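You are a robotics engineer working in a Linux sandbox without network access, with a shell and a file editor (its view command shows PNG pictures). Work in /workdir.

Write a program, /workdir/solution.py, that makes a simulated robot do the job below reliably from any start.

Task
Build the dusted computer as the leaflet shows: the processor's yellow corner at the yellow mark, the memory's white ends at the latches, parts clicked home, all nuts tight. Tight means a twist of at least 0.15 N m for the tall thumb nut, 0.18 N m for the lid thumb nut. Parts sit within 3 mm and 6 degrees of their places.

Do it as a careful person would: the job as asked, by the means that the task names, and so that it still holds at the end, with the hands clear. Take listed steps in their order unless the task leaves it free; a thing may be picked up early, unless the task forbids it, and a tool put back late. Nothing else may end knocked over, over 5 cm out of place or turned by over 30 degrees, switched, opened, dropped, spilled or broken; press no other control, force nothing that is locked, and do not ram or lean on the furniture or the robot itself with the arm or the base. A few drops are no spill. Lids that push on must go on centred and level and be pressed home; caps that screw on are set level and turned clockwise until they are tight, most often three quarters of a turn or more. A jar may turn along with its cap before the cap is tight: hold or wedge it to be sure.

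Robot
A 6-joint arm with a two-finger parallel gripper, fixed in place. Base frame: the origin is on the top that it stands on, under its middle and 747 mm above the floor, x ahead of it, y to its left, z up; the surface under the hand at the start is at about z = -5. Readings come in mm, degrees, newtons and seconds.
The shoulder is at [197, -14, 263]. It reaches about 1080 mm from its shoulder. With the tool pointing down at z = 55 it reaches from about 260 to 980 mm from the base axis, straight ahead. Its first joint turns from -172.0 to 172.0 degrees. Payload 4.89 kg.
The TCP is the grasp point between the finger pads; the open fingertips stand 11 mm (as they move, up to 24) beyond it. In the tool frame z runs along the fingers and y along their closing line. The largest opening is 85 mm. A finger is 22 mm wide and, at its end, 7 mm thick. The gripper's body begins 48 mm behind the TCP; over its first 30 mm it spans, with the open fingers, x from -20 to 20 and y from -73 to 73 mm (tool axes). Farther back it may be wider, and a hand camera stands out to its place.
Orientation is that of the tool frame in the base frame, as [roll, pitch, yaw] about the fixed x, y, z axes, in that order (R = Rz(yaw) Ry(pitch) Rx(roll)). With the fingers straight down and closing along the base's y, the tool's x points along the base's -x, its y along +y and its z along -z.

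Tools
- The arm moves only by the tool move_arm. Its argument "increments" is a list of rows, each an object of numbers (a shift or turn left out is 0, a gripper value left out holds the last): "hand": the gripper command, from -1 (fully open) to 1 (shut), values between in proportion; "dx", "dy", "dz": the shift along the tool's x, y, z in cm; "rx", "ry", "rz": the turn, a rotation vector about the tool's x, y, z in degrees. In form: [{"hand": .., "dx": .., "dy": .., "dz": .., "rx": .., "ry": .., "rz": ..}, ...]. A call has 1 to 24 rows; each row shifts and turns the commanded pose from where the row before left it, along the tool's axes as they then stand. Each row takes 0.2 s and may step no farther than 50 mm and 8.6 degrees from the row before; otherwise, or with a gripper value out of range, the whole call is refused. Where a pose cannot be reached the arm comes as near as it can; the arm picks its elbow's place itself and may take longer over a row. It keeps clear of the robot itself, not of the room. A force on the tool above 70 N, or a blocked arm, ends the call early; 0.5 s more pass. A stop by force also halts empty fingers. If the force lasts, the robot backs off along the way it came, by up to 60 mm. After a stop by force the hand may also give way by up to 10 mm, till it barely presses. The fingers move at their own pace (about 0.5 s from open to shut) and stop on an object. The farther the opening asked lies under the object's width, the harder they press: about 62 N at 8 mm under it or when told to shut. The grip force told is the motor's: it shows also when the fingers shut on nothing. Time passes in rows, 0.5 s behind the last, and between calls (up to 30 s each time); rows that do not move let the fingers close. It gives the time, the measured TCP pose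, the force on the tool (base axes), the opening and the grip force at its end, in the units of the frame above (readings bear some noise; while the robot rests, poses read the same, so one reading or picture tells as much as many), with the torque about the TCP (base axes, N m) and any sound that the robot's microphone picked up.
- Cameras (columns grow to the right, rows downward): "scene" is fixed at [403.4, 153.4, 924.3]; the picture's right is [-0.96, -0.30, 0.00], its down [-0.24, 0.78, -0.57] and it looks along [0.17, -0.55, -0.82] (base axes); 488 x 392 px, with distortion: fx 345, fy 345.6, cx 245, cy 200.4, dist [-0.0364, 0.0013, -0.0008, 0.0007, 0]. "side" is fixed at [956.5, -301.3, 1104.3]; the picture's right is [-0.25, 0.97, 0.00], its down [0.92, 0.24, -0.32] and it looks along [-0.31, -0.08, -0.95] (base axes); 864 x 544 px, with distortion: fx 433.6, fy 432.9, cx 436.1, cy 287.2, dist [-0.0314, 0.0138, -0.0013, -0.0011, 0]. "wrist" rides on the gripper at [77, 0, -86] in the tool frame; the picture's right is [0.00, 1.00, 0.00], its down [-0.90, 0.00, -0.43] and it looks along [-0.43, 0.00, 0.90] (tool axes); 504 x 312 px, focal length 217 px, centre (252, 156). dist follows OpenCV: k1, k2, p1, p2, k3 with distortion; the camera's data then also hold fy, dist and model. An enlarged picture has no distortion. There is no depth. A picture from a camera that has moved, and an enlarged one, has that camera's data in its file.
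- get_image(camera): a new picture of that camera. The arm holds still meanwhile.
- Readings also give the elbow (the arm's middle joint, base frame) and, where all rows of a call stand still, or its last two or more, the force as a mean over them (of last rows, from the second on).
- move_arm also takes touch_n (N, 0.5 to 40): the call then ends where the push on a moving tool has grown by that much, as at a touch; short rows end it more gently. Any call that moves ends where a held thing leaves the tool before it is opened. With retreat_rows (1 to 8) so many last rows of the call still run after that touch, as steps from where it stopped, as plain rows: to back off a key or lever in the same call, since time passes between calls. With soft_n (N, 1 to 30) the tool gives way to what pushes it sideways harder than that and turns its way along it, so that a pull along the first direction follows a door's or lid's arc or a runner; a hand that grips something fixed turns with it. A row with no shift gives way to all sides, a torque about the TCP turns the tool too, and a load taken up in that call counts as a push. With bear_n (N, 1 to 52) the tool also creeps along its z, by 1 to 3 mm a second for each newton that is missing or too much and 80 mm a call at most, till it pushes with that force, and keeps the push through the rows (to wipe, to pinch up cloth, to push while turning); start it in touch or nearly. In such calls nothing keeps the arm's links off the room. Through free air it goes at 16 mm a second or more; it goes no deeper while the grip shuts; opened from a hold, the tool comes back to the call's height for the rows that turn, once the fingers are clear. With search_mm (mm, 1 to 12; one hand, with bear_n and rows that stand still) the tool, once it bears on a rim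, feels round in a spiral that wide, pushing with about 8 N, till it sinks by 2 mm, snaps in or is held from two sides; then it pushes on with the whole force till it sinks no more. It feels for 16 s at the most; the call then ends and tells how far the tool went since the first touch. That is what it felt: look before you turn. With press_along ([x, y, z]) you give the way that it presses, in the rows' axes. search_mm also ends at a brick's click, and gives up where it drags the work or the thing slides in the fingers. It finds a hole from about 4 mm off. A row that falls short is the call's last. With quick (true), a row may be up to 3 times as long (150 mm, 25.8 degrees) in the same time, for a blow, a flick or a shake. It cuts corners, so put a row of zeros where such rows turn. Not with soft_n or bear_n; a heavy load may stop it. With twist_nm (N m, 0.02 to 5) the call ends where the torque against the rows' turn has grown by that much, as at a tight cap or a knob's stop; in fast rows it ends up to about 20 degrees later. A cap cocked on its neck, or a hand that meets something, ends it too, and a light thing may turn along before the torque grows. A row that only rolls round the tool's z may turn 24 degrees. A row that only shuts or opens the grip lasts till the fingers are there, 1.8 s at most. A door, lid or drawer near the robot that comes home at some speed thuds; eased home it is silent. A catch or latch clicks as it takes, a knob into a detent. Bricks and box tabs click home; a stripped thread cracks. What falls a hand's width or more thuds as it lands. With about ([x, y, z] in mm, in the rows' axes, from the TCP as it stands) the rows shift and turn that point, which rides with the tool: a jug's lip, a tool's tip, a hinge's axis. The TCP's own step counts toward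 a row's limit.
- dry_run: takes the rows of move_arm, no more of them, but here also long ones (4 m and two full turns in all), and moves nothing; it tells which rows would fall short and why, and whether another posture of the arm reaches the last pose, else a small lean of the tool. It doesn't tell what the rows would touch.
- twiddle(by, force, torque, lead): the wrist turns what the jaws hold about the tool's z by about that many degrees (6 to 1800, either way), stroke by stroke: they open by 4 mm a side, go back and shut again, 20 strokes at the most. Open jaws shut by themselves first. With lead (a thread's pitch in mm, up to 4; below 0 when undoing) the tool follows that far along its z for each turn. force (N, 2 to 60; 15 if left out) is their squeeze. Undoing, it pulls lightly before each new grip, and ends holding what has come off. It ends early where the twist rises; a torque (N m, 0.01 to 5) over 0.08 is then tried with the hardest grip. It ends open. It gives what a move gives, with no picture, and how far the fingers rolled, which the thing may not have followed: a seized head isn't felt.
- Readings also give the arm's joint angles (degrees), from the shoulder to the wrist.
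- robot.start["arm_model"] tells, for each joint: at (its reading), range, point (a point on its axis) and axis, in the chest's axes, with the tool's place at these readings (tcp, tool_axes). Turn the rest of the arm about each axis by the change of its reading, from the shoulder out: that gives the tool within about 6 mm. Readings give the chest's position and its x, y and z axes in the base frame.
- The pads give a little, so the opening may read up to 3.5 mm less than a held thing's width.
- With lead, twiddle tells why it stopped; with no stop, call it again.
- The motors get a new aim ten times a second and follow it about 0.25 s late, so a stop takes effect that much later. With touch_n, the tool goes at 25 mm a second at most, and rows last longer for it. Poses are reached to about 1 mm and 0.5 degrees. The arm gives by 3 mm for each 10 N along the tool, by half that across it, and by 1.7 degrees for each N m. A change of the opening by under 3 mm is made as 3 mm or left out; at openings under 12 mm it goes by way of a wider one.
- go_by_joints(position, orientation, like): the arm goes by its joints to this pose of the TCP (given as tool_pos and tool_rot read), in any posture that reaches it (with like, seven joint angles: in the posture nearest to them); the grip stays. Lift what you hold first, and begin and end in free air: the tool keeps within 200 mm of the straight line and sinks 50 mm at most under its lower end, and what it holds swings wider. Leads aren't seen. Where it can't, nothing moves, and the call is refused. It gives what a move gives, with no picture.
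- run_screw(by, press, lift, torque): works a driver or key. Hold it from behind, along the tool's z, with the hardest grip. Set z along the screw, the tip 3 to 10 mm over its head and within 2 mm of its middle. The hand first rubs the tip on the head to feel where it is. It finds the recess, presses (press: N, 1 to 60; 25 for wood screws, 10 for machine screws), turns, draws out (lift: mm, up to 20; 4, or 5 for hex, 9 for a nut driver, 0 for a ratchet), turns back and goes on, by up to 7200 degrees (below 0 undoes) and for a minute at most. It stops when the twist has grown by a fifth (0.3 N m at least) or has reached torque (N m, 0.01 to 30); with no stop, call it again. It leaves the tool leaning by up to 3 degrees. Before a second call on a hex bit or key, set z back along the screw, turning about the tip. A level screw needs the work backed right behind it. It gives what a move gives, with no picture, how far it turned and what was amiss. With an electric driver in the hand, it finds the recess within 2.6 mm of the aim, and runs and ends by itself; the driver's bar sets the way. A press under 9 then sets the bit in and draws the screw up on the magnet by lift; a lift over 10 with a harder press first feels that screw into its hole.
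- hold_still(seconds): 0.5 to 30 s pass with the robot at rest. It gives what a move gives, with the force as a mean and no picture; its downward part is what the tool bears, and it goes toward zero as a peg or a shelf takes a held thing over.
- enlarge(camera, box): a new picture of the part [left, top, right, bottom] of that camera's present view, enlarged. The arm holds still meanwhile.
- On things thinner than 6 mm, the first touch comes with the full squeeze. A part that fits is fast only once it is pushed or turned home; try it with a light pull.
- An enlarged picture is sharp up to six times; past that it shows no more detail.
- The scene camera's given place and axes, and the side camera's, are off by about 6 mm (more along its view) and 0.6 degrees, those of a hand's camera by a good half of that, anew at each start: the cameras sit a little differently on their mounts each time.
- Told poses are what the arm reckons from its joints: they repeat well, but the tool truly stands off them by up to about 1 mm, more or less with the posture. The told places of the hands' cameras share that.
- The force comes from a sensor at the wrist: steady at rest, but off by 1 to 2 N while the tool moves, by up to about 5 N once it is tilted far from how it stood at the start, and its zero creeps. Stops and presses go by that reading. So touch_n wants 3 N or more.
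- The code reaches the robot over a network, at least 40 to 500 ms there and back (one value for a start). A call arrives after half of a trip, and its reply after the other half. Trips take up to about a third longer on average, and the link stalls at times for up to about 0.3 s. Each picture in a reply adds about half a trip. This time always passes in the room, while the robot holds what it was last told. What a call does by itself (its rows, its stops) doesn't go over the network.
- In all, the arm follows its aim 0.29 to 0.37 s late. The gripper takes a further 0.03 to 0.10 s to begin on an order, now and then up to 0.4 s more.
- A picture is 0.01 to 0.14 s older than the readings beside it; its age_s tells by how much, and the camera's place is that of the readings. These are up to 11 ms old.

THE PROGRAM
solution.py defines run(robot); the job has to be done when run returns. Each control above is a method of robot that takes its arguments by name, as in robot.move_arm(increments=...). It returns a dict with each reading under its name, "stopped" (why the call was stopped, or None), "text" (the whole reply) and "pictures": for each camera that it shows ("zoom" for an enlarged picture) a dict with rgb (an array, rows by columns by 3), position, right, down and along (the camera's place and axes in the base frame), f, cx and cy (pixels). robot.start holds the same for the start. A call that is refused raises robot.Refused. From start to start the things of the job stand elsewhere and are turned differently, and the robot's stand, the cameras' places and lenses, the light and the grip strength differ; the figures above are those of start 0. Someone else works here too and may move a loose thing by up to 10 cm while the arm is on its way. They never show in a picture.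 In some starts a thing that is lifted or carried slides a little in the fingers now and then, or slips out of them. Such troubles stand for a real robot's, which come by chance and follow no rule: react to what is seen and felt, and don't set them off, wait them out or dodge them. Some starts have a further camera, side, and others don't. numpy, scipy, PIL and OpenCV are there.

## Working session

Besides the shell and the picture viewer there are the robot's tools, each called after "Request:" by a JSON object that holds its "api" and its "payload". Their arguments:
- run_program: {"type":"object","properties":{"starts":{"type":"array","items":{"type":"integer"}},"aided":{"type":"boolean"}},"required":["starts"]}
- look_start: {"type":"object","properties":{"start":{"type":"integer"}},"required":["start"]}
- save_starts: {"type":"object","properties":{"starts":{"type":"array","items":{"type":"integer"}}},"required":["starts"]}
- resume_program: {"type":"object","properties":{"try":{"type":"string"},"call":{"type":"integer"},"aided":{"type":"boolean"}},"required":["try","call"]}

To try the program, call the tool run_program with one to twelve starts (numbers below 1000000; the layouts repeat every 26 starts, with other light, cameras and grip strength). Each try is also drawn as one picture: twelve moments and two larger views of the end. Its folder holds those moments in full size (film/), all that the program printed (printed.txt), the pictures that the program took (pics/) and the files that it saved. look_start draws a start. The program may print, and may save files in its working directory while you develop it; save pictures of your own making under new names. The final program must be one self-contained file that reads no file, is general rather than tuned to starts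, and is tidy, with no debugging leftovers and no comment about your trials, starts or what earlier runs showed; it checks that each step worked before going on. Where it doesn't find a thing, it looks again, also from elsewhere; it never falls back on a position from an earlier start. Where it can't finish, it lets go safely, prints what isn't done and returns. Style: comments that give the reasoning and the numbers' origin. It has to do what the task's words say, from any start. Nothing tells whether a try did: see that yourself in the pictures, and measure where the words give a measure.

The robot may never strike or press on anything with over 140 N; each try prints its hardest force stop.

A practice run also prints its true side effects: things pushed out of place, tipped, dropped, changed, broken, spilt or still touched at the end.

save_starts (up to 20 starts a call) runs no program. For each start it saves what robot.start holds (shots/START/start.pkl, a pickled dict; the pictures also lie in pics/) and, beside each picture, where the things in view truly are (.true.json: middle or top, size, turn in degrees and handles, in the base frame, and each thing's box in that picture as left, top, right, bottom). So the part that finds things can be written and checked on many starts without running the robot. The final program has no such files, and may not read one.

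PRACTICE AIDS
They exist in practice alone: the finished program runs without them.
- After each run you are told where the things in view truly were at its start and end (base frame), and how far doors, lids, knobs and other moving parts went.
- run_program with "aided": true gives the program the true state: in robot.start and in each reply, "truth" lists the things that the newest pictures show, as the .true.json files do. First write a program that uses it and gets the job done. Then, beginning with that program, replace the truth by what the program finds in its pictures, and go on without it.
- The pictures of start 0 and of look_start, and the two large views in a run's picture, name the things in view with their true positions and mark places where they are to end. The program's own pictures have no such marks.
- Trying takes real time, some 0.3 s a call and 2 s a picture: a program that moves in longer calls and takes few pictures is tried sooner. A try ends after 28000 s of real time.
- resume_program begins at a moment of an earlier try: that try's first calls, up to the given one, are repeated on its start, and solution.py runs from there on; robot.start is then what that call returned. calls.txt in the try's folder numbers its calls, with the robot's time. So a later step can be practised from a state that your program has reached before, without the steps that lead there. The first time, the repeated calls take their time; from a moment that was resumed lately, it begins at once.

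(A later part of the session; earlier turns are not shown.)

```bash
cd /workdir && cat src/30_vision.py; grep -n -A28 "def leaflet_shape" src/50_things.py; grep -n -A22 "def wall_shape" src/50_things.py
```

```text
# ------------------------------------------------------------------ vision

def camera_pose(picture):
    axes = np.array([picture["right"], picture["down"], picture["along"]], float).T
    return pose(Rotation.from_matrix(axes).as_matrix(), picture["position"])


def sample(image, pixels):
    """Bilinear samples at an array of pixel positions (pixel centres lie at halves)."""
    flat_pixels = (pixels.reshape(-1, 2) - 0.5).astype(np.float32)
    padded = np.zeros((-(-max(len(flat_pixels), 1) // 1024) * 1024, 2), np.float32)
    padded[:len(flat_pixels)] = flat_pixels
    values = cv2.remap(image, padded.reshape(-1, 1024, 2), None, cv2.INTER_LINEAR, borderMode=cv2.BORDER_REPLICATE)
    return values.reshape(len(padded), -1)[:len(flat_pixels)].reshape(pixels.shape[:-1] + image.shape[2:])


class Mount:
    """How a camera truly sits against how it is told to, and the mat's colour in its pictures."""

    def __init__(self):
        self.error = np.eye(4)
        self.mat = None


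class View:
    """A picture with its camera. Blinds are (shape, pose) pairs that stand in its way."""

    def __init__(self, picture, mount, blinds=()):
        self.rgb = np.asarray(picture["rgb"])
        self.told, self.mount, self.blinds = camera_pose(picture), mount, list(blinds)
        self.focal, self.centre = picture["f"], np.array([picture["cx"], picture["cy"]])
        self.size = np.array(self.rgb.shape[1::-1])
        self.mat = np.log(np.float32(np.median(self.rgb, (0, 1)) if mount.mat is None else mount.mat) + 4)
        # The root evens out contrast between dark and bright things; the
        # scaling evens out the exposure.
        bright = max(np.percentile(self.rgb, 90), 30)
        self.tones = cv2.GaussianBlur(np.sqrt(self.rgb / bright).astype(np.float32), (0, 0), 0.7)

    @property
    def camera(self):
        return self.told @ self.mount.error

    @cached_property
    def hues(self):
        """For each pixel the logarithms of red / green, blue / green and brightness / the mat's,
        and how much that brightness varies within a few millimetres."""
        logs = np.log(cv2.GaussianBlur(self.rgb.astype(np.float32), (0, 0), 0.8) + 4)
        bright = logs.mean(2) - self.mat.mean()
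        width = 2 * self.focal / max(self.told[2, 3], 100)
        ripple = cv2.GaussianBlur(abs(bright - cv2.GaussianBlur(bright, (0, 0), width / 2)), (0, 0), 1.5 * width)
        return np.dstack([logs[..., 0] - logs[..., 1], logs[..., 2] - logs[..., 1], bright, ripple])

    def likeness(self, colour, points=None):
        """How like a colour the picture is, at points or all over, from 0 to 1; "not ..." is the reverse."""
        if colour.startswith("not "):
            return 1 - self.likeness(colour[4:], points)
        hues = self.hues if points is None else sample(self.hues, self.project(points))
        if colour == "striped":
            return np.clip(hues[..., 3] / 0.08 - 0.4, 0, 1)
        if colour == "mat":
            beyond = (hues[..., :3] - (self.mat[[0, 2, 1]] - self.mat[1])) ** 2 / MAT_RANGE ** 2
        else:
            low, high = np.float32(COLOURS[colour]).T
            beyond = (hues[..., :3] - np.clip(hues[..., :3], low, high)) / HUE_BLUR
        return np.exp(-np.einsum("...k,...k", beyond, beyond))

    def project(self, points, T=None, camera=None):
        to_camera = inv(self.camera if camera is None else camera)
        local = apply(to_camera if T is None else to_camera @ T, points)
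        return self.centre + self.focal * local[..., :2] / np.maximum(local[..., 2:], 1)

    def inside(self, pixels, margin=2):
        return ((pixels > margin) & (pixels < self.size - margin)).all(-1)

    def on_plane(self, pixels, height):
        """Where the sight lines through pixels meet a level plane."""
        slopes = (np.asarray(pixels, float) - self.centre) / self.focal
        rays = np.concatenate([slopes, np.ones_like(slopes[..., :1])], -1) @ self.camera[:3, :3].T
        eye = self.camera[:3, 3]
        return eye + rays * (height - eye[2]) / np.minimum(rays[..., 2:], -1e-3)

    def scale(self, point):
        """Pixels for each millimetre at a point."""
        return self.focal / max(apply(inv(self.camera), point)[2], 1)

    def sees(self, points, shape, T, others=()):
        """Which of a shape's points are in the picture with nothing before them."""
        eye = self.camera[:3, 3]
        seen = self.inside(self.project(points, T))
        seen[seen] = ~shape.hides(points[seen], apply(inv(T), eye))
        for other, place in [*self.blinds, *others]:
            seen[seen] = ~other.hides(apply(inv(place) @ T, points[seen]), apply(inv(place), eye), 0.3)
        return seen

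    def faces(self, spots, shape, T, others=()):
        """Which of a shape's spots show their colour: those seen at more than a grazing 12 degrees."""
        if shape.distance(spots).min() < -1:  # spots inside a thing stand for its whole body
            return self.sees(spots, Shape(1), T, others)
        sight = apply(inv(T), self.camera[:3, 3]) - spots
        return self.sees(spots, shape, T, others) & (shape.distance(spots + 3 * sight / norm(sight)[:, None]) > 0.6)

    def outline(self, shape, T, others=()):
        """A shape's visible edge points (own frame), their pixels and their normals in the picture."""
        points, tangents = shape.outline(apply(inv(T), self.camera[:3, 3]))
        seen = self.sees(points, shape, T, others)
        points, tangents = points[seen], tangents[seen]
        pixels = self.project(points, T)
        along = self.project(points + 0.1 * tangents, T) - pixels
        # An edge that points at the eye shrinks to a dot and has no direction.
        keep = norm(along) > 0.025 * self.scale(T[:3, 3])
        along = along[keep] / norm(along[keep])[:, None]
        return points[keep], pixels[keep], along[:, ::-1] * (1, -1)

    def edges_near(self, pixels, normals, reach):
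        """The offset along each normal to the likeliest edge, and that edge's contrast."""
        steps = np.arange(-int(reach) - 2, int(reach) + 3)
        tangents = normals[:, ::-1] * (-1, 1)
        across = pixels[:, None] + steps[:, None] * normals[:, None]
        profile = sum(sample(self.tones, across + k * tangents[:, None]) for k in (-3, -1.5, 0, 1.5, 3)) / 5
        slope = norm(profile[:, 2:] - profile[:, :-2])
        left, middle, right = slope[:, :-2], slope[:, 1:-1], slope[:, 2:]
        peaks = (middle >= left) & (middle > right)
        # Nearness counts as well as contrast, or a bold neighbour would win over the true edge.
        merit = peaks * np.sqrt(np.maximum(middle - FAINT_EDGE / 2, 0)) * np.exp(-(steps[2:-2] / reach) ** 2)
        best = np.arange(len(pixels)), merit.argmax(1)
        bend = np.minimum(left[best] - 2 * middle[best] + right[best], -1e-6)
        offset = steps[2:-2][best[1]] + np.clip(0.5 * (left[best] - right[best]) / bend, -0.5, 0.5)
        return offset, middle[best] * (merit[best] > 0)


FAINT_EDGE = 0.035  # contrast in tones over two pixels; the grain reaches about half of it


class Fit:
    """A fitted pose, with the share of its edge points that have an edge close by."""

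    def __init__(self, T, support, count):
        self.T, self.support, self.count, self.merit = T, support, count, 0.0


def best_of(fits):
    return max(fits, key=lambda fit: fit.merit, default=Fit(None, 0.0, 0))


def match_edges(views, shape, T, reach_mm, others):
    matches = []
    for view in views:
        points, pixels, normals = view.outline(shape, T, others)
        if len(points):
            scale = view.scale(apply(T, points.mean(0)))
            reach = max(2.0, reach_mm * scale)
            offset, contrast = view.edges_near(pixels, normals, reach)
            weight = np.clip(contrast / FAINT_EDGE - 0.7, 0, 2) / 2
            matches.append((view, points, normals, pixels + offset[:, None] * normals, weight, reach, scale))
    return matches


def fit_edges(views, shape, guess, doubt, reach_mm, others=(), pivot=np.eye(4), mount=None, start=np.zeros(6)):
    """Move a shape from a guessed pose till its edges lie on those in the pictures.

    doubt gives how far the guess may be off (three shifts, three turns) in the
    frame pivot, which is fixed to the shape; it holds what a picture cannot
    tell. With mount, the camera's mounting error is fitted along with it.
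    """
    doubt = np.r_[doubt, MOUNT_DOUBT] if mount else np.asarray(doubt, float)
    x = np.r_[start, to_twist(mount.error)] if mount else start

    def placed(x):
        return guess @ pivot @ from_twist(x[:6]) @ inv(pivot)

    def misses(x):
        T = placed(x)
        return np.concatenate([
            ((view.project(points, T, view.told @ from_twist(x[6:]) if mount else None) - found) * normals).sum(1)
            for view, points, normals, found, *_ in matches])

    reaches = [reach_mm]
    while reaches[-1] > 0.4:
        reaches.append(0.7 * reaches[-1])
    for reach in reaches + reaches[-1:]:
        matches = match_edges(views, shape, placed(x), reach, others)
        if sum(len(match[1]) for match in matches) < 12:
            return Fit(guess, 0.0, 0)
        weight, width, scale = (np.concatenate([np.broadcast_to(m[k], len(m[1])) for m in matches]) for k in (4, 5, 6))
        miss = misses(x)
        slopes = np.array([(misses(x + step) - miss) / 0.01 for step in 0.01 * np.eye(len(x))]).T
        for _ in range(4):
            # Neighbouring points share their errors, so each counts as a third of the window.
            trust = weight / (1 + (miss / (0.35 * width)) ** 2) ** 2 / (0.35 * width) ** 2
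            step = -np.linalg.solve(slopes.T @ (trust[:, None] * slopes) + np.diag(doubt ** -2.0),
                                    slopes.T @ (trust * miss) + x / doubt ** 2)
            x, miss = x + step, miss + slopes @ step
        if mount:
            mount.error = from_twist(x[6:])
    close = (abs(miss) < np.maximum(1.0, 0.3 * scale)) & (weight > 0.15)
    return Fit(placed(x), close.mean(), len(close))


def fit_closely(views, shape, guess, doubt, others, pivot):
    """A fit that is begun from several sides, since a single one can be caught by a neighbouring edge."""
    def offset(fit):
        return to_twist(inv(guess @ pivot) @ fit.T @ pivot)

    def best(starts, reach):
        fits = [fit_edges(views, shape, guess, doubt, reach, others, pivot, start=start) for start in starts]
        for fit in fits:
            fit.merit = fit.support * colour_score(views, shape, fit.T, others)
        return max(fits, key=lambda fit: fit.support + fit.merit / 4 - 0.02 * norm(offset(fit) / doubt) ** 2)

    # The shifts and turns that move the farthest edges by a millimetre.
    sizes = np.repeat([1, np.degrees(1 / norm(apply(inv(pivot), shape.points)).max())], 3)
    fit = Fit(guess, 0.0, 0)
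    for nudge, reach in ((3.5, 2), (2, 1.3), (3.5, 2), (1, 0.8)):
        if nudge == 1 or fit.support < 0.75:
            steps = nudge * np.diag(sizes)[2 * np.array(doubt) > nudge * sizes]
            fit = best(offset(fit) + np.vstack([np.zeros(6), steps, -steps]), reach)
    return fit


MOUNT_DOUBT = (4, 4, 5, 0.4, 0.4, 0.4)  # a hand camera is off by a good 3 mm and 0.3 degrees


# The ranges of View.hues that each colour covers under changing light.
COLOURS = {
    "blue": ((-1.6, -0.22), (0.38, 1.2), (-1.4, 0.3)),
    "dark": ((-0.18, 0.04), (-0.02, 0.2), (-3.0, -0.5)),
    "gold": ((-0.02, 0.28), (-2.5, -0.6), (-1.0, 0.8)),
    "green": ((-1.3, -0.42), (-0.4, 0.0), (-1.3, 0.0)),
    "grey": ((-0.14, 0.04), (-0.02, 0.16), (-0.9, 1.5)),
    "orange": ((0.25, 0.8), (-1.8, -0.33), (-0.7, 0.5)),
    "pale": ((-0.14, 0.04), (-0.05, 0.13), (0.05, 2.0)),
    "red": ((0.45, 1.8), (-0.6, 0.3), (-1.3, 0.2)),
}
HUE_BLUR = np.float32([0.1, 0.13, 0.25])
MAT_RANGE = np.float32([0.09, 0.09, 0.55])


def colour_score(views, shape, T, others=(), surround=()):
    """How well a shape's visible spots have their colours: the geometric mean over its colours."""
    scores = []
    for colour, points in dict(surround, **shape.spots).items():
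        seen = np.concatenate([view.likeness(colour, apply(T, points[view.faces(points, shape, T, others)]))
                               for view in views])
        if len(seen):
            scores.append(seen.mean())
    return np.prod(scores) ** (1 / len(scores)) if scores else 0.0


def colour_search(view, shape, rest, period, middle, radius, most):
    """The poses on a level plane, within a radius of a middle, where the spots match best.

    rest is how the thing lies on the plane, and period the turn after which it looks the same.
    """
    spots = {colour: apply(rest, points) for colour, points in (shape.spots | shape.surround).items()}
    extent = max(norm(points[:, :2]).max() for points in spots.values())
    step = np.clip(extent / 20, 1.5, 4)
    inner, rim = int(radius / step) + 1, int(extent / step) + 2
    corner, side = middle[:2] - (inner + rim) * step, 2 * inner + 1
    lens = np.array([[view.focal, 0, view.centre[0] - 0.5], [0, view.focal, view.centre[1] - 0.5], [0, 0, 1]])
    picture = lru_cache(maxsize=None)(view.likeness)

    @lru_cache(maxsize=None)
    def from_above(colour, height):
        plane = np.array([[step, 0, corner[0]], [0, step, corner[1]], [0, 0, middle[2] + height], [0, 0, 1]])
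        return cv2.warpPerspective(picture(colour), lens @ inv(view.camera)[:3] @ plane, (side + 2 * rim,) * 2,
                                   flags=cv2.INTER_LINEAR | cv2.WARP_INVERSE_MAP)

    best, best_heading = np.zeros((2, side, side), np.float32)
    for heading in np.linspace(0, period, int(np.radians(period) * extent / step / 1.5) + 1, endpoint=False):
        score = 1
        for colour, points in spots.items():
            cells = np.rint(apply(turn(Z, heading), points) / step).astype(int)
            score = score * sum(from_above(colour, k * step)[rim + j:, rim + i:][:side, :side]
                                for i, j, k in cells) / len(cells)
        best_heading[score > best] = heading
        best = np.maximum(best, score)
    found = []
    while len(found) < most and best.max() > 0.3 ** len(spots):
        j, i = np.unravel_index(best.argmax(), best.shape)
        found.append(flat(*(corner + step * (rim + np.array([i, j]))), middle[2], best_heading[j, i]) @ rest)
        cv2.circle(best, (int(i), int(j)), int(extent / step / 4), 0, -1)
    return found


def sightings(view, shape, rest, period, middle, radius, others=(), most=8):
    """Fits of a shape in a view, each with a merit made of its colours and its edges, best first."""
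    fits, reach = [], 3 + np.ptp(shape.points) / 60
    for guess in colour_search(view, shape, rest, period, np.asarray(middle, float), radius, most):
        fit = fit_edges([view], shape, guess, (6, 6, 0.05, 0.02, 0.02, 10), reach, others, inv(rest))
        whole = len(shape.points) - shape.hides(shape.points, apply(inv(fit.T), view.camera[:3, 3])).sum()
        colours = colour_score([view], shape, fit.T, others, shape.surround)
        fit.merit = fit.support * min(1, fit.count / (0.7 * whole)) * colours
        fits.append(fit)
    return sorted(fits, key=lambda fit: -fit.merit)


53:def leaflet_shape():
54-    """The lowest quarter of the sloping sheet, which is what a view from above the work shows."""
55-    s = Shape(4)
56-    foot, top = np.array([0, -96.5, 5.7]), np.array([0, -59.1, 70.7])
57-    s.line(foot - 209.5 * X, foot + 209.5 * X)
58-    for x in (-209.5, 209.5):
59-        s.line(foot + x * X, top + x * X)
60-    margin = [foot + k * (top - foot) + x * X for x in np.linspace(-204, 204, 7) for k in (0.06, 0.3)]
61-    s.spot("grey", *margin)
62-    s.spot("not mat", *margin)
63-    s.beside("mat", *lattice((-190, -95, 0, 95, 190), (-108,), (0,)), *lattice((-222, 222), (-104, -96, -88), (0,)))
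64-    return s
65-
66-
67-def leaflet_bulk():
68-    """The sloping leaflet as a stair of boxes."""
69-    s = Shape(1)
70-    for k in range(1, 9):
71-        front = -100 + 150 * (k - 1) / 8
72-        s.solid(0, (front + 100) / 2, 430, 100 - front, 0, 272 * k / 8)
73-    return s
74-
75-
76-def wall_shape():
77-    """The wall behind the table, from the middle of the mat's front rim."""
78-    s = Shape(1)
79-    s.solid(0, 675 + 200, 4000, 400, -100, 2000)
80-    return s
81-
76:def wall_shape():
77-    """The wall behind the table, from the middle of the mat's front rim."""
78-    s = Shape(1)
79-    s.solid(0, 675 + 200, 4000, 400, -100, 2000)
80-    return s
81-
82-
83-def stand_shape():
84-    """The robot's own plate, mast and first joint, and the unseen room behind them, in the base frame."""
85-    s = Shape(1)
86-    s.solid(20, -48, 295, 370, -20, 112)
87-    s.solid(-80, -175, 40, 40, 0, 1200, True)
88-    s.solid(60, 0, 140, 140, 0, 340, True)
89-    s.solid(-140 - 200, 0, 400, 800, -100, 2000)
90-    return s
91-
92-
93-def processor_shape():
94-    s = Shape(1)
95-    s.box(0, 0, 37.5, 37.5, 0, 1.6)
96-    s.box(0, 0, 32.8, 32.8, 1.6, 4.2)
97-    s.line((-15.8, -4.5, 4.4), (-4.5, -15.8, 4.4))
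98-    s.spot("gold", (-13, -13, 4.7), (-13.5, -10, 4.7), (-10, -13.5, 4.7))
```

View /workdir/runs/028_start50/film.png

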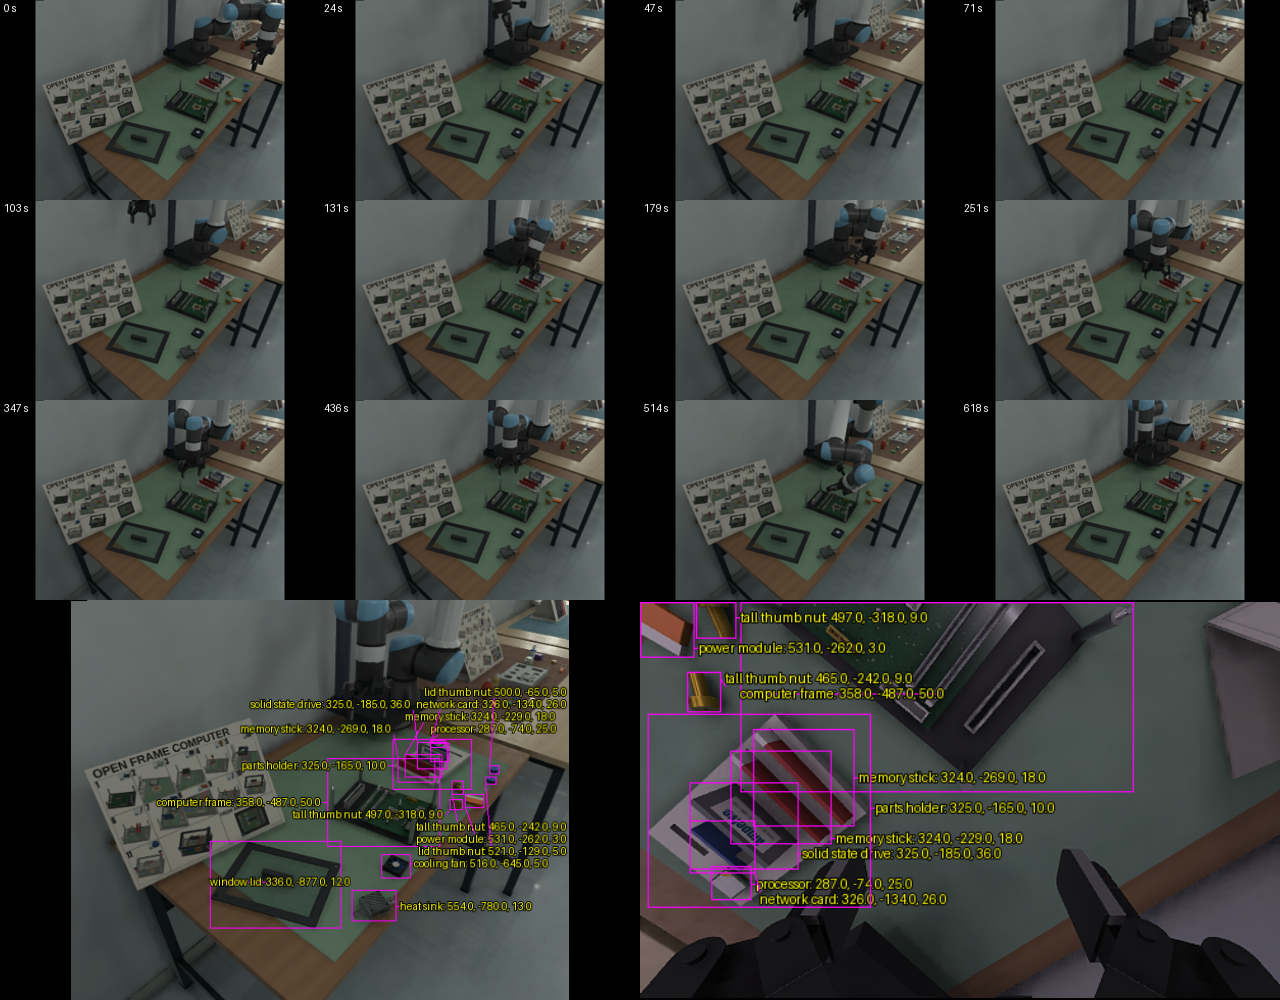

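```bash
cd /workdir && ls runs/028_start50 | head -60 | tr '\n' ' '; cat tools/v.py; cat tools/devtail.py; R=runs/028_start50 python3 tools/v.py 5 380 235 survey
```

```text
calls.txt film film.png log.txt pics printed.txt solution.py state0246.pkl state0285.pkl state0326.pkl state0367.pkl state0408.pkl state0449.pkl state0490.pkl state0531.pkl state0572.pkl state0613.pkl state0654.pkl state0697.pkl state0740.pkl state0783.pkl v0017_survey.pkl v0028_survey.pkl v0039_survey.pkl v0050_survey.pkl v0062_survey.pkl v0073_survey.pkl v0084_survey.pkl v0095_survey.pkl v0106_survey.pkl v0117_survey.pkl v0129_survey.pkl v0140_survey.pkl v0151_survey.pkl v0162_survey.pkl v0173_survey.pkl v0184_survey.pkl v0195_survey.pkl v0206_survey.pkl v0246_calib.pkl v0285_stock.pkl v0326_stock.pkl v0367_stock.pkl v0408_stock.pkl v0449_stock.pkl v0490_stock.pkl v0531_stock.pkl v0572_stock.pkl v0613_stock.pkl v0654_stock.pkl v0697_stock.pkl v0740_stock.pkl v0783_stock.pkl "v.py ncols w h [raw] files: overlays of kept views"
exec(open('/workdir/tools/dev.py').read())
ims=[];raw='raw' in sys.argv
import glob,os
R=os.environ.get('R') or sorted(glob.glob('/workdir/runs/*/'))[-1]
files=[g for f in sys.argv[4:] if f!='raw' for g in ([f] if os.path.exists(f) else sorted(glob.glob(R+'/v*'+f+'*')))]
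for f in files:
    V,items,others=kept(f)
    for v in V[-1:] if items else V:
        sc=min(int(sys.argv[2])/v.size[0],int(sys.argv[3])/v.size[1])
        im=v.rgb[...,::-1];im=(255*np.clip(im/max(60,np.percentile(im,99.5)),0,1)**.8).astype(np.uint8)
        im=cv2.resize(im,None,fx=sc,fy=sc,interpolation=cv2.INTER_AREA if sc<1 else cv2.INTER_CUBIC)
        for k,(s,T) in enumerate([] if raw else items):
            for x,y in v.outline(s,T,others+items[:k]+items[k+1:])[1]*sc-.5: cv2.circle(im,(int(x*16),int(y*16)),10,((255,0,255),(0,255,255),(255,255,0))[k%3],-1,cv2.LINE_AA,4)
        cv2.putText(im,f.split('start')[-1][:-4],(4,14),0,0.45,(0,255,255),1);ims.append(im)
sheet(ims,*map(int,sys.argv[1:4]))

import pickle, time, traceback, base64, zlib
np.set_printoptions(suppress=True, precision=2, linewidth=250, legacy='1.25')
class Dev:
    NAMES={'frame':'computer frame','holder':'parts holder','tall nut':'tall thumb nut','fan':'cooling fan','drive':'solid state drive','lid':'window lid','lid nut':'lid thumb nut'}
    def __init__(s): s.f=None;s.n=0;s.k=0;s.truth={};s.t0=time.time();s.t=0;s.bench=None
    def wrap(s,robot):
        s.f=open('log.txt','w');s.rng=np.random.default_rng(int(abs(robot.start['tool_pos'][0])*1000+time.time()))
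        class R:
            start=robot.start;Refused=robot.Refused
            def __getattr__(_,name):
                def f(**kw):
                    s.n+=1;drop=name=='move_arm' and s.sabotage(kw)
                    r=getattr(robot,name)(**kw)
                    if drop: s.log('DROP',r['text'].split('\n')[-1][:40]);s.n+=1;r=robot.move_arm(increments=[{'hand':1}])
                    s.take(r);return r
                return f
        s.take(robot.start);return R()
    drops={};fuse=None;holding=None;span=(3,32)
    def sabotage(s,kw):
        b=s.bench;held=b and b.held
        if held is not s.holding:
            s.holding=held;s.fuse=None
            if held and s.drops.get(held.name,0)>s.rng.random(): s.fuse=int(s.rng.integers(*s.span));s.drops[held.name]-=1
        rows=kw['increments']
        if s.fuse is None or 'bear_n' in kw or 'hand' in rows[0]: return False
        if s.fuse>=len(rows): s.fuse-=len(rows);return False
        rows[s.fuse]['hand']=max(-1,1-2*(b.arm.opening+14)/85);kw['increments']=rows[:s.fuse+3];s.fuse=None
        return True
    def take(s,r):
        D={}
        for t in r.get('truth') or []: D.setdefault(t['name'],[]).append(t)
        s.truth.update(D)
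    def fmt(s,x):
        if isinstance(x,(float,np.floating)): return '%.2f'%x
        if isinstance(x,np.ndarray) and x.shape==(4,4):
            e=Rotation.from_matrix(x[:3,:3]).as_euler('xyz',degrees=True);return '<%.1f %.1f %.1f|%.1f %.1f %.1f>'%(*x[:3,3],*e)
        if isinstance(x,(list,tuple,np.ndarray)): return '['+' '.join(s.fmt(v) for v in x)+']'
        return str(x)
    def log(s,*a):
        if s.f: print('%d'%s.n,*map(s.fmt,a),file=s.f,flush=True)
    def call(s,arm,control,kw):
        r=arm.reply;o={k:v for k,v in kw.items() if k not in('increments','press_along')}
        known=('time','tool_pos','tool_rot','ft_force','ft_torque','grip_width','grasp_force','joint angles','elbow','chest','joints allow','mean force')
        extra=[l for l in r['text'].split('\n') if l and not l.startswith(known)]
        b=s.bench;rel=inv(b.frame.T)@arm.tool@(b.in_hand if b.held else np.eye(4)) if b and b.frame.T is not None else arm.tool
        s.log('  .',control[:5],len(kw.get('increments',())),*['%s=%s'%(k,s.fmt(v)) for k,v in o.items()],'t%d'%r['time'],rel,'F',(np.round(b.frame.T[:3,:3].T@r['ft_force'],1) if b and b.frame.T is not None else r['ft_force']),'w',r['grip_width'],r['grasp_force'],*extra)
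    def keep(s,name,views,items=(),others=()):
        s.k+=1
        pickle.dump(dict(views=[dict(jpg=cv2.imencode('.jpg',v.rgb,[1,96,cv2.IMWRITE_JPEG_SAMPLING_FACTOR,0x111111])[1],told=v.told,f=v.focal,c=v.centre,blinds=[(b.solids,T) for b,T in v.blinds]) for v in views],error=views[0].mount.error,mat=views[0].mount.mat,items=[(t.name,T) for t,T in items],others=[(b.solids,T) for b,T in others]),open('v%04d_%s.pkl'%(s.n,name.replace(' ','')),'wb'))
    def seen(s,what,thing,fit,*a):
        e=''
        L=s.truth.get(s.NAMES.get(thing.name,thing.name))
        if L and fit.T is not None:
            m=apply(fit.T,(0,0,L[0]['size'][2]/2));t=min(L,key=lambda t:norm(m-t['centre']));e='err '+s.fmt(m-t['centre'])
        s.log(what,thing.name,fit.T,'sup',fit.support,fit.count,'merit',fit.merit,e,*a)
    def mark(s,label,builder):
        b=s.bench;a=b.arm
        st=dict(wall=b.walls[-1][1],missing=[t.missing for t in (b.frame,b.holder,b.leaflet,*b.parts)],doubt=[p.doubt for p in b.parts],n=s.n,error=a.mount.error,mat=a.mount.mat,lens=a.told_lens,height=b.height,T=[t.T for t in (b.frame,b.holder,b.leaflet,*b.parts)],built=[p.built for p in b.parts],on=[p.on and p.on.name for p in b.parts],free=getattr(b,'mat',None))
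        pickle.dump(st,open('state%04d.pkl'%s.n,'wb'));s.log('=====',label,'real %d'%(time.time()-s.t0))
    def restore(s,builder):
        s.bench=b=builder.bench;a=b.arm
        if not STATE: return False
        st=pickle.loads(zlib.decompress(base64.b64decode(STATE)));s.n+=st['n']
        a.mount.error,a.mount.mat,a.told_lens,b.height,b.mat=st['error'],st['mat'],st['lens'],st['height'],st['free'];b.walls.append((wall_shape(),st['wall']))
        for t,T in zip((b.frame,b.holder,b.leaflet,*b.parts),st['T']): t.T=T;t.missing=T is None
        for t,m in zip((b.frame,b.holder,b.leaflet,*b.parts),st.get('missing',())): t.missing=m
        for p,d in zip(b.parts,st.get('doubt',())): p.doubt=AS_FOUND if d==AS_FOUND else d
        for p,x in zip(b.parts,st['built']): p.built=x
        N={t.name:t for t in (b.frame,b.holder,b.parts[1])}
        for k,p in enumerate(b.parts): p.on=N.get(st['on'][k]) if 'on' in st else p.seat.base if p.built else b.holder if p.berth else None
        return True
DEV=Dev()
_run=run
def run(robot):
    try: _run(DEV.wrap(robot))
    except Exception: DEV.log(traceback.format_exc());print(traceback.format_exc()[-700:])
    DEV.log('end real',time.time()-DEV.t0)
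```

View /workdir/out/m.png

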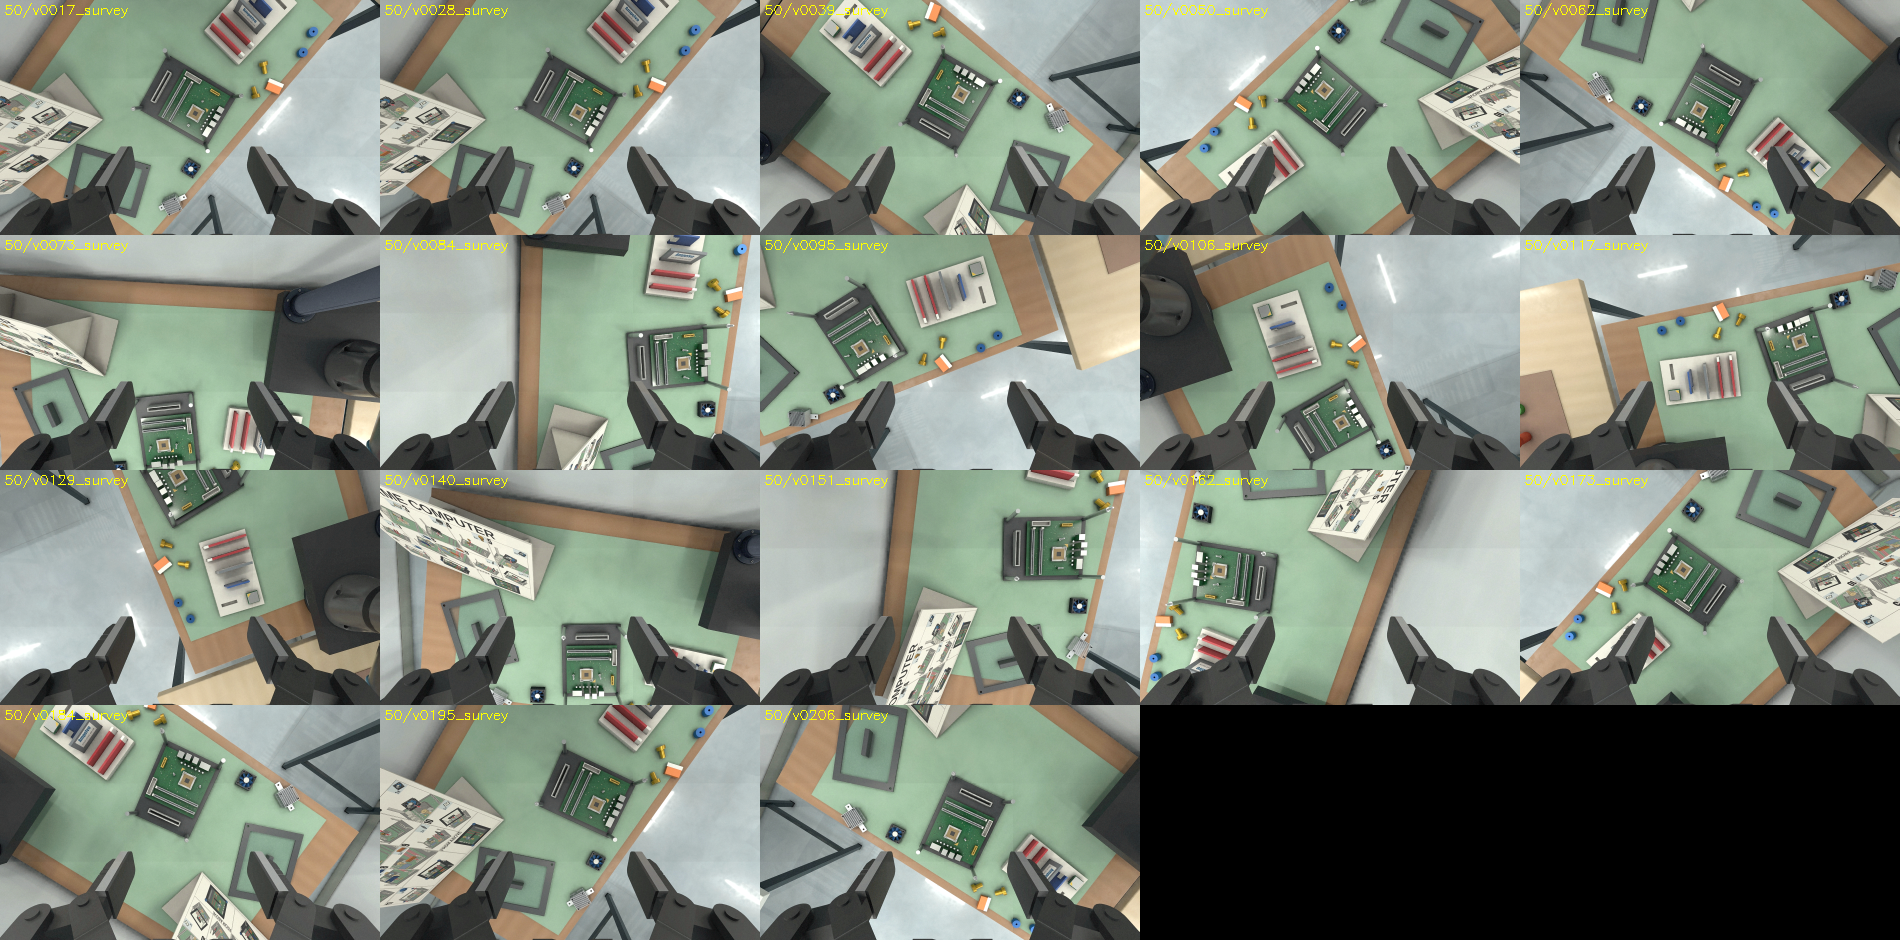

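```bash
cd /workdir && cat tools/dev.py; cat tools/det.py; cat src/20_shape.py | sed -n 1,123p; for d in runs/02[4-8]*; do echo -n "$d:$(ls $d | grep -c survey) "; done
```

```text
import pickle,sys,glob,cv2,numpy as np,json,time,itertools
from scipy.spatial.transform import Rotation
np.set_printoptions(suppress=True,precision=2,linewidth=170)
for f in sorted(glob.glob('/workdir/src/*.py')): exec(compile(open(f).read(),f,'exec'))
def overlay(view,items,others=(),crop=True,sc=1,pad=25):
    im=view.rgb[...,::-1];im=(255*np.clip(im/max(60,np.percentile(im,99.5)),0,1)**.8).astype(np.uint8)
    im=cv2.resize(im,None,fx=sc,fy=sc,interpolation=cv2.INTER_CUBIC);A=[]
    for shape,T in items:
        _,px,_=view.outline(shape,T,others);A.append(px*sc)
        for u,v in px*sc-.5: cv2.circle(im,(int(u*16),int(v*16)),12,(255,0,255),-1,cv2.LINE_AA,4)
    A=np.vstack(A)
    if crop and len(A):
        lo=np.maximum(A.min(0)-pad,0).astype(int);hi=(A.max(0)+pad).astype(int);im=im[lo[1]:hi[1],lo[0]:hi[0]]
    return im
def sheet(ims,n,w,h,name='/workdir/out/m.png'):
    out=[]
    for im in ims:
        s=min(w/im.shape[1],h/im.shape[0]);im=cv2.resize(im,(int(im.shape[1]*s),int(im.shape[0]*s)),interpolation=cv2.INTER_AREA if s<1 else cv2.INTER_CUBIC)
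        c=np.zeros((h,w,3),np.uint8);c[:im.shape[0],:im.shape[1]]=im;out.append(c)
    while len(out)%n: out.append(out[0]*0)
    cv2.imwrite(name,np.vstack([np.hstack(out[i:i+n]) for i in range(0,len(out),n)]))
def fit_params(views,build,p0,T,doubt,mount=None,reaches=(2,1.5,1,.7,.5,.5),others=(),fitf=False,sig=2):
    "fit pose + shape parameters (+ mount). build(**params)->Shape"
    keys=list(p0);n=len(keys);f0=[v.focal for v in views]
    x=np.r_[np.zeros(6),to_twist(mount.error) if mount else np.zeros(6),0,[p0[k] for k in keys]].astype(float);x0=x.copy();x0[6:12]=0
    D=np.r_[doubt,MOUNT_DOUBT,1 if fitf else 1e-4,np.full(n,sig)]
    counts=[];orig=Shape._shares
    def mk(x,record=False):
        it=iter(counts)
        def sh(self,l,least):
            if record: r=orig(self,l,least);counts.append(r);return r
            return next(it)
        if record: counts.clear()
        Shape._shares=sh
        try:
            s=build(**dict(zip(keys,x[13:])));P=T@from_twist(x[:6])
            if mount: mount.error=from_twist(x[6:12])
            for v,f in zip(views,f0): v.focal=f*(1+x[12]/100)
            return s,P,[s.outline(apply(inv(P),v.camera[:3,3]))[0] for v in views]
        finally: Shape._shares=orig
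    for reach in reaches:
        s,P,allp=mk(x,True);M=[]
        for k,v in enumerate(views):
            for m in match_edges([v],s,P,reach,others):
                from scipy.spatial import cKDTree
                M.append((k,cKDTree(allp[k]).query(m[1])[1],m))
        def res(x):
            s,P,allp=mk(x);return np.concatenate([((views[k].project(allp[k][i],P)-m[3])*m[2]).sum(1) for k,i,m in M])
        r=res(x);J=np.array([(res(x+d)-r)/.01 for d in .01*np.eye(len(x))]).T
        w=np.concatenate([m[4] for k,i,m in M]);wd=np.concatenate([np.full(len(i),m[5]) for k,i,m in M])
        for _ in range(5):
            t=w/(1+(r/(.35*wd))**2)**2/(.35*wd)**2
            st=-np.linalg.solve(J.T@(t[:,None]*J)+np.diag(D**-2.),J.T@(t*r)+(x-x0)/D**2);x=x+st;r=r+J@st
    s,P,_=mk(x,True)
    print('pose',to_twist(P),'yaw %.2f'%bearing(P[:3,0]),'up',P[:3,2].round(4)*57.3,'support %.2f'%np.mean((abs(r)<1)&(w>.15)),'med %.2f'%np.median(abs(r)),*(('mount',x[6:12],'f',x[12]) if mount else ()))
    print(', '.join(f'{k}={v:.2f}' for k,v in zip(keys,x[13:])))
    return s,P
def load(pattern,mount): return [View(pickle.load(open(f,'rb')),mount) for f in sorted(glob.glob(pattern))]
def truth(i):
    T={}
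    for f in glob.glob(f'/workdir/shots/*/pics/*.true.json'):
        if int(f.split('/')[3])%26==i%26:
            for t in json.load(open(f))['things']:
                L=T.setdefault(t['name'],[])
                if all(norm(np.subtract(t['centre'],o['centre']))>8 for o in L): L.append(t)
    return T
def start(i): return pickle.load(open(f'/workdir/shots/{i}/start.pkl','rb'))

def stitched(i,k,verbose=False):
    P=[[pickle.load(open(f'/workdir/runs/008_start{i}/s{k}_{r}{c}.pkl','rb')) for c in range(3)] for r in range(2)]
    I=[[p['rgb'].astype(np.float32)+.5 for p in row] for row in P];A=[np.ones(6)];b=[np.zeros(3)]
    for r in range(2):
        for c in range(3):
            for r2,c2 in ((r,c+1),(r+1,c)):
                if r2<2 and c2<3:
                    u,v=(I[r][c][:,-1],I[r2][c2][:,0]) if r2==r else (I[r][c][-1],I[r2][c2][0])
                    a=np.zeros(6);a[r*3+c]=1;a[r2*3+c2]=-1;A.append(a);b.append(np.median(np.log(v/u),0))
    g=np.exp(np.linalg.lstsq(np.array(A),np.array(b),rcond=None)[0])
    if verbose: print(i,k,g.T.round(2).tolist())
    p=dict(P[0][0]);p['rgb']=np.clip(np.vstack([np.hstack([I[r][c]*g[r*3+c] for c in range(3)]) for r in range(2)]),0,255).astype(np.uint8)
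    p['truth']=[t for row in P for q in row for t in q['truth']]
    return p
def true_pose(t):
    n=t['name'];c=t['centre'];T=flat(*c,t['yaw'])
    if n=='tall thumb nut' and t['tilt']>45: return T@turn(Y,-78)@shift(z=-18.5)
    if n=='power module' and t['tilt']>45: return T@turn(X,90)@shift(z=-18)
    return T@shift(z=-t['size'][2]/2)
def kept(f):
    d=pickle.load(open(f,'rb'));m=Mount();m.error=d['error'];m.mat=d['mat'];V=[]
    def sh(sol): s=Shape(1);s.solids=sol;return s
    for v in d['views']:
        T=v['told'];V.append(View(dict(rgb=cv2.imdecode(v['jpg'],1),position=T[:3,3],right=T[:3,0],down=T[:3,1],along=T[:3,2],f=v['f'],cx=v['c'][0],cy=v['c'][1]),m,[(sh(b),T) for b,T in v['blinds']]))
    return V,[(SHAPES[n](),T) for n,T in d['items']],[(sh(b),T) for b,T in d['others']]
SHAPES={'frame':frame_shape,'holder':holder_shape,'leaflet':leaflet_shape,'processor':processor_shape,'heat sink':sink_shape,'tall nut':tall_nut_shape,'fan':fan_shape,'memory stick':memory_shape,'network card':card_shape,'power module':power_shape,'drive':drive_shape,'lid':lid_shape,'lid nut':lid_nut_shape}

def ortho(v,T,x0,x1,y0,y1,z,sc=20,tick=2,plane='xy'):
    "rectified picture of plane z (or plane xz at y=z, yz at x=z) in frame T, with grid ticks"
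    xs=np.arange(x0,x1,1/sc);ys=np.arange(y1,y0,-1/sc);gx,gy=np.meshgrid(xs,ys);gz=gx*0+z
    P=np.dstack({'xy':[gx,gy,gz],'xz':[gx,gz,gy],'yz':[gz,gx,gy],'yx':[gy,gx,gz]}[plane])
    px=(v.project(P,T)-.5).astype(np.float32);im=cv2.remap(v.rgb[...,::-1],px,None,cv2.INTER_CUBIC)
    im=(255*np.clip(im/max(60,np.percentile(im,99.5)),0,1)**.7).astype(np.uint8)
    for x in range(int(np.ceil(x0/tick))*tick,int(x1),tick):
        u=int((x-x0)*sc);im[::6,u]=(0,255,255);cv2.putText(im,str(x),(u+1,10),0,.35,(255,0,255),1)
    for y in range(int(np.floor(y1/tick))*tick,int(y0),-tick):
        u=int((y1-y)*sc);im[u,::6]=(0,255,255);cv2.putText(im,str(y),(1,u-1),0,.35,(255,0,255),1)
    return im
exec(open('/workdir/tools/dev.py').read())
I=np.eye(4)
SH={'computer frame':(frame_shape(),I,360),'leaflet':(leaflet_shape(),I,360),'cooling fan':(fan_shape(),I,90),'heat sink':(sink_shape(),I,180),'lid thumb nut':(lid_nut_shape(),I,1),'parts holder':(holder_shape(),I,360),'power module':(power_shape(),shift(z=5)@turn(X,90)@shift(z=-18),360),'tall thumb nut':(tall_nut_shape(),shift(z=10.7)@turn(Y,-78)@shift(z=-18.5),360),'window lid':(lid_shape(),I,180)}
names=[n for n in SH if len(sys.argv)<2 or any(a in n for a in sys.argv[1:])]
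R={n:([],[],[]) for n in names}
for i in (1,3,6,8,11,17,18,20,24,25):
  for k in range(3):
    p=stitched(i,k);v=View(p,Mount());F=true_pose(truth(i)['computer frame'][0])
    for n in names:
        t0=time.time();fits=sightings(v,*SH[n],F[:3,3],700);R[n][2].append(time.time()-t0)
        T={tuple(t['centre']):true_pose(t) for t in p['truth']+(truth(i).get(n,[]) if n in('leaflet','parts holder') else []) if t['name']==n}
        good=lambda f,P:norm(f.T[:2,3]-P[:2,3])<16 and (SH[n][2]==1 or abs(wrap(bearing((f.T@inv(SH[n][1]))[:3,0])-bearing((P@inv(SH[n][1]))[:3,0]),SH[n][2]))<8)
        for P in T.values():
            vis=v.inside(v.project(SH[n][0].points,P),20).mean()
            if vis>(.3 if n=='leaflet' else .95): R[n][0].append((round(max([f.merit for f in fits if good(f,P)],default=0),2),i,k))
        R[n][1].append((round(max([f.merit for f in fits if not any(good(f,P) for P in T.values())],default=0),2),i,k))
for n in names: print(n,'%.1fs'%np.mean(R[n][2]),len(R[n][0]),'true',*['%.2f(%d,%d)'%x for x in sorted(R[n][0])[:4]],'med %.2f'%np.median([x[0] for x in R[n][0]]),'false',*['%.2f(%d,%d)'%x for x in sorted(R[n][1])[-3:]])
# ------------------------------------------------------------------ shapes

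class Shape:
    """What is known of a thing's form, in its own frame.

    Edges are what a picture shows of it. Solids (upright boxes and rods) hide
    edges and are what the hand must keep clear of. Spots are points of known
    colour that tell it from other things and tell its ends apart; its surround
    is the same for the free mat about it.
    """

    def __init__(self, spacing):
        self.spacing, self.extent = spacing, 0.0
        self.points, self.tangents = np.zeros((0, 3)), np.zeros((0, 3))
        self.solids, self.barrels, self.spots, self.surround = [], [], {}, {}

    def _add(self, points, tangents):
        self.points = np.vstack([self.points, points])
        self.tangents = np.vstack([self.tangents, np.broadcast_to(tangents, points.shape)])

    def _shares(self, length, least):
        count = max(least, int(length / self.spacing))
        return (np.arange(count)[:, None] + 0.5) / count

    def line(self, a, b):
        way = np.subtract(b, a)
        # Short edges get their points closer, since they alone tell how far a long thing has slid.
        self._add(a + self._shares(norm(way), int(np.clip(norm(way), 1, 6))) * way, way / norm(way))

    def loop(self, corners):
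        for a, b in zip(corners, corners[1:] + corners[:1]):
            self.line(a, b)

    def rect(self, x, y, size_x, size_y, z):
        self.loop([(x + i * size_x / 2, y + j * size_y / 2, z) for i, j in CORNERS])

    def ring(self, x, y, radius, z):
        angle = 2 * np.pi * self._shares(2 * np.pi * radius, 10)
        self._add((x, y, z) + radius * (np.cos(angle) * X + np.sin(angle) * Y),
                  np.cos(angle) * Y - np.sin(angle) * X)

    def solid(self, x, y, size_x, size_y, foot, top, is_round=False):
        self.solids.append((np.array([x, y, (foot + top) / 2]),
                            np.array([size_x, size_y, top - foot]) / 2, is_round))
        self.extent = max(self.extent, norm([abs(x) + size_x / 2, abs(y) + size_y / 2, top]))

    def box(self, x, y, size_x, size_y, foot, top, top_only=False):
        self.solid(x, y, size_x, size_y, foot, top)
        self.rect(x, y, size_x, size_y, top)
        if not top_only:
            self.rect(x, y, size_x, size_y, foot)
            for i, j in CORNERS:
                corner = (x + i * size_x / 2, y + j * size_y / 2)
                self.line(corner + (foot,), corner + (top,))

    def rod(self, x, y, radius, foot, top, top_only=False):
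        self.solid(x, y, 2 * radius, 2 * radius, foot, top, True)
        self.ring(x, y, radius, top)
        if not top_only:
            self.ring(x, y, radius, foot)
            self.barrels.append((x, y, radius, foot, top))

    def spot(self, colour, *points):
        self.spots[colour] = np.array([*self.spots.get(colour, ()), *points], float)

    def beside(self, colour, *points):
        self.surround[colour] = np.array(points, float)

    def outline(self, eye):
        """Edge points and tangents for an eye; a rod's flanks depend on where that is."""
        points, tangents = [self.points], [self.tangents]
        for x, y, radius, foot, top in self.barrels:
            sight = eye[:2] - (x, y)
            for side in (-1, 1):
                angle = np.arctan2(sight[1], sight[0]) + side * np.arccos(min(1, radius / norm(sight)))
                start = np.array([x + radius * np.cos(angle), y + radius * np.sin(angle), foot])
                points.append(start + self._shares(top - foot, 2) * (top - foot) * Z)
                tangents.append(np.broadcast_to(Z, points[-1].shape))
        return np.vstack(points), np.vstack(tangents)

    def crossings(self, points, eye, grow):
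        """For each solid, the share of the way from each point to the eye where it leaves that solid, or 0."""
        sight = eye - points
        sight[abs(sight) < 1e-9] = 1e-9
        for middle, half, is_round in self.solids:
            start = points - middle
            a, b = (-half - grow - start) / sight, (half + grow - start) / sight
            enter, leave = np.minimum(a, b).max(1), np.maximum(a, b).min(1)
            if is_round:
                square = (sight[:, :2] ** 2).sum(1)
                nearest = -(start[:, :2] * sight[:, :2]).sum(1) / square
                chord = nearest ** 2 - ((start[:, :2] ** 2).sum(1) - (half[0] + grow) ** 2) / square
                chord = np.sqrt(np.maximum(chord, 0))
                enter, leave = np.maximum(enter, nearest - chord), np.minimum(leave, nearest + chord)
            yield leave * (np.maximum(enter, 0) < np.minimum(leave, 1))

    def hides(self, points, eye, grow=-0.12):
        """Which points a solid hides. Solids are shrunk a hair so as not to hide their own rims."""
        return sum(self.crossings(points, eye, grow), np.zeros(len(points))) > 0

    def skin(self, count):
        """Points strewn evenly over the surface, and the outward normals there."""
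        points = RANDOM.uniform(self.points.min(0) - 1, self.points.max(0) + 1, (400 * count, 3))
        points = points[abs(self.distance(points) + 0.4) < 0.4][:count]
        return points, unit(np.stack([self.distance(points + e) - self.distance(points - e) for e in NUDGES], -1))

    def distance(self, points):
        """Distance of each point from the nearest solid, below zero inside."""
        if not self.solids:
            return np.full(len(points), np.inf)
        middle, half, is_round = map(np.array, zip(*self.solids))
        offset = points[:, None] - middle
        over = abs(offset) - half
        over[:, is_round, 0] = norm(offset[:, is_round, :2]) - half[is_round, 0]
        over[:, is_round, 1] = -np.inf
        return (norm(np.maximum(over, 0)) + np.minimum(over.max(2), 0)).min(1)


CORNERS = ((1, 1), (-1, 1), (-1, -1), (1, -1))
NUDGES = 0.01 * np.eye(3)
RANDOM = np.random.default_rng(0)


runs/024_start1:5 runs/024_start6:5 runs/025_start11:7 runs/025_start17:5 runs/025_start20:2 runs/025_start24:0 runs/025_start3:5 runs/025_start8:4 runs/026_start0:0 runs/027_start1:21 runs/027_start17:18 runs/027_start24:5 runs/027_start3:21 runs/027_start6:10 runs/027_start8:3 runs/028_start1:21 runs/028_start34:7 runs/028_start37:21 runs/028_start46:4 runs/028_start50:18 runs/028_start52:13 
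```

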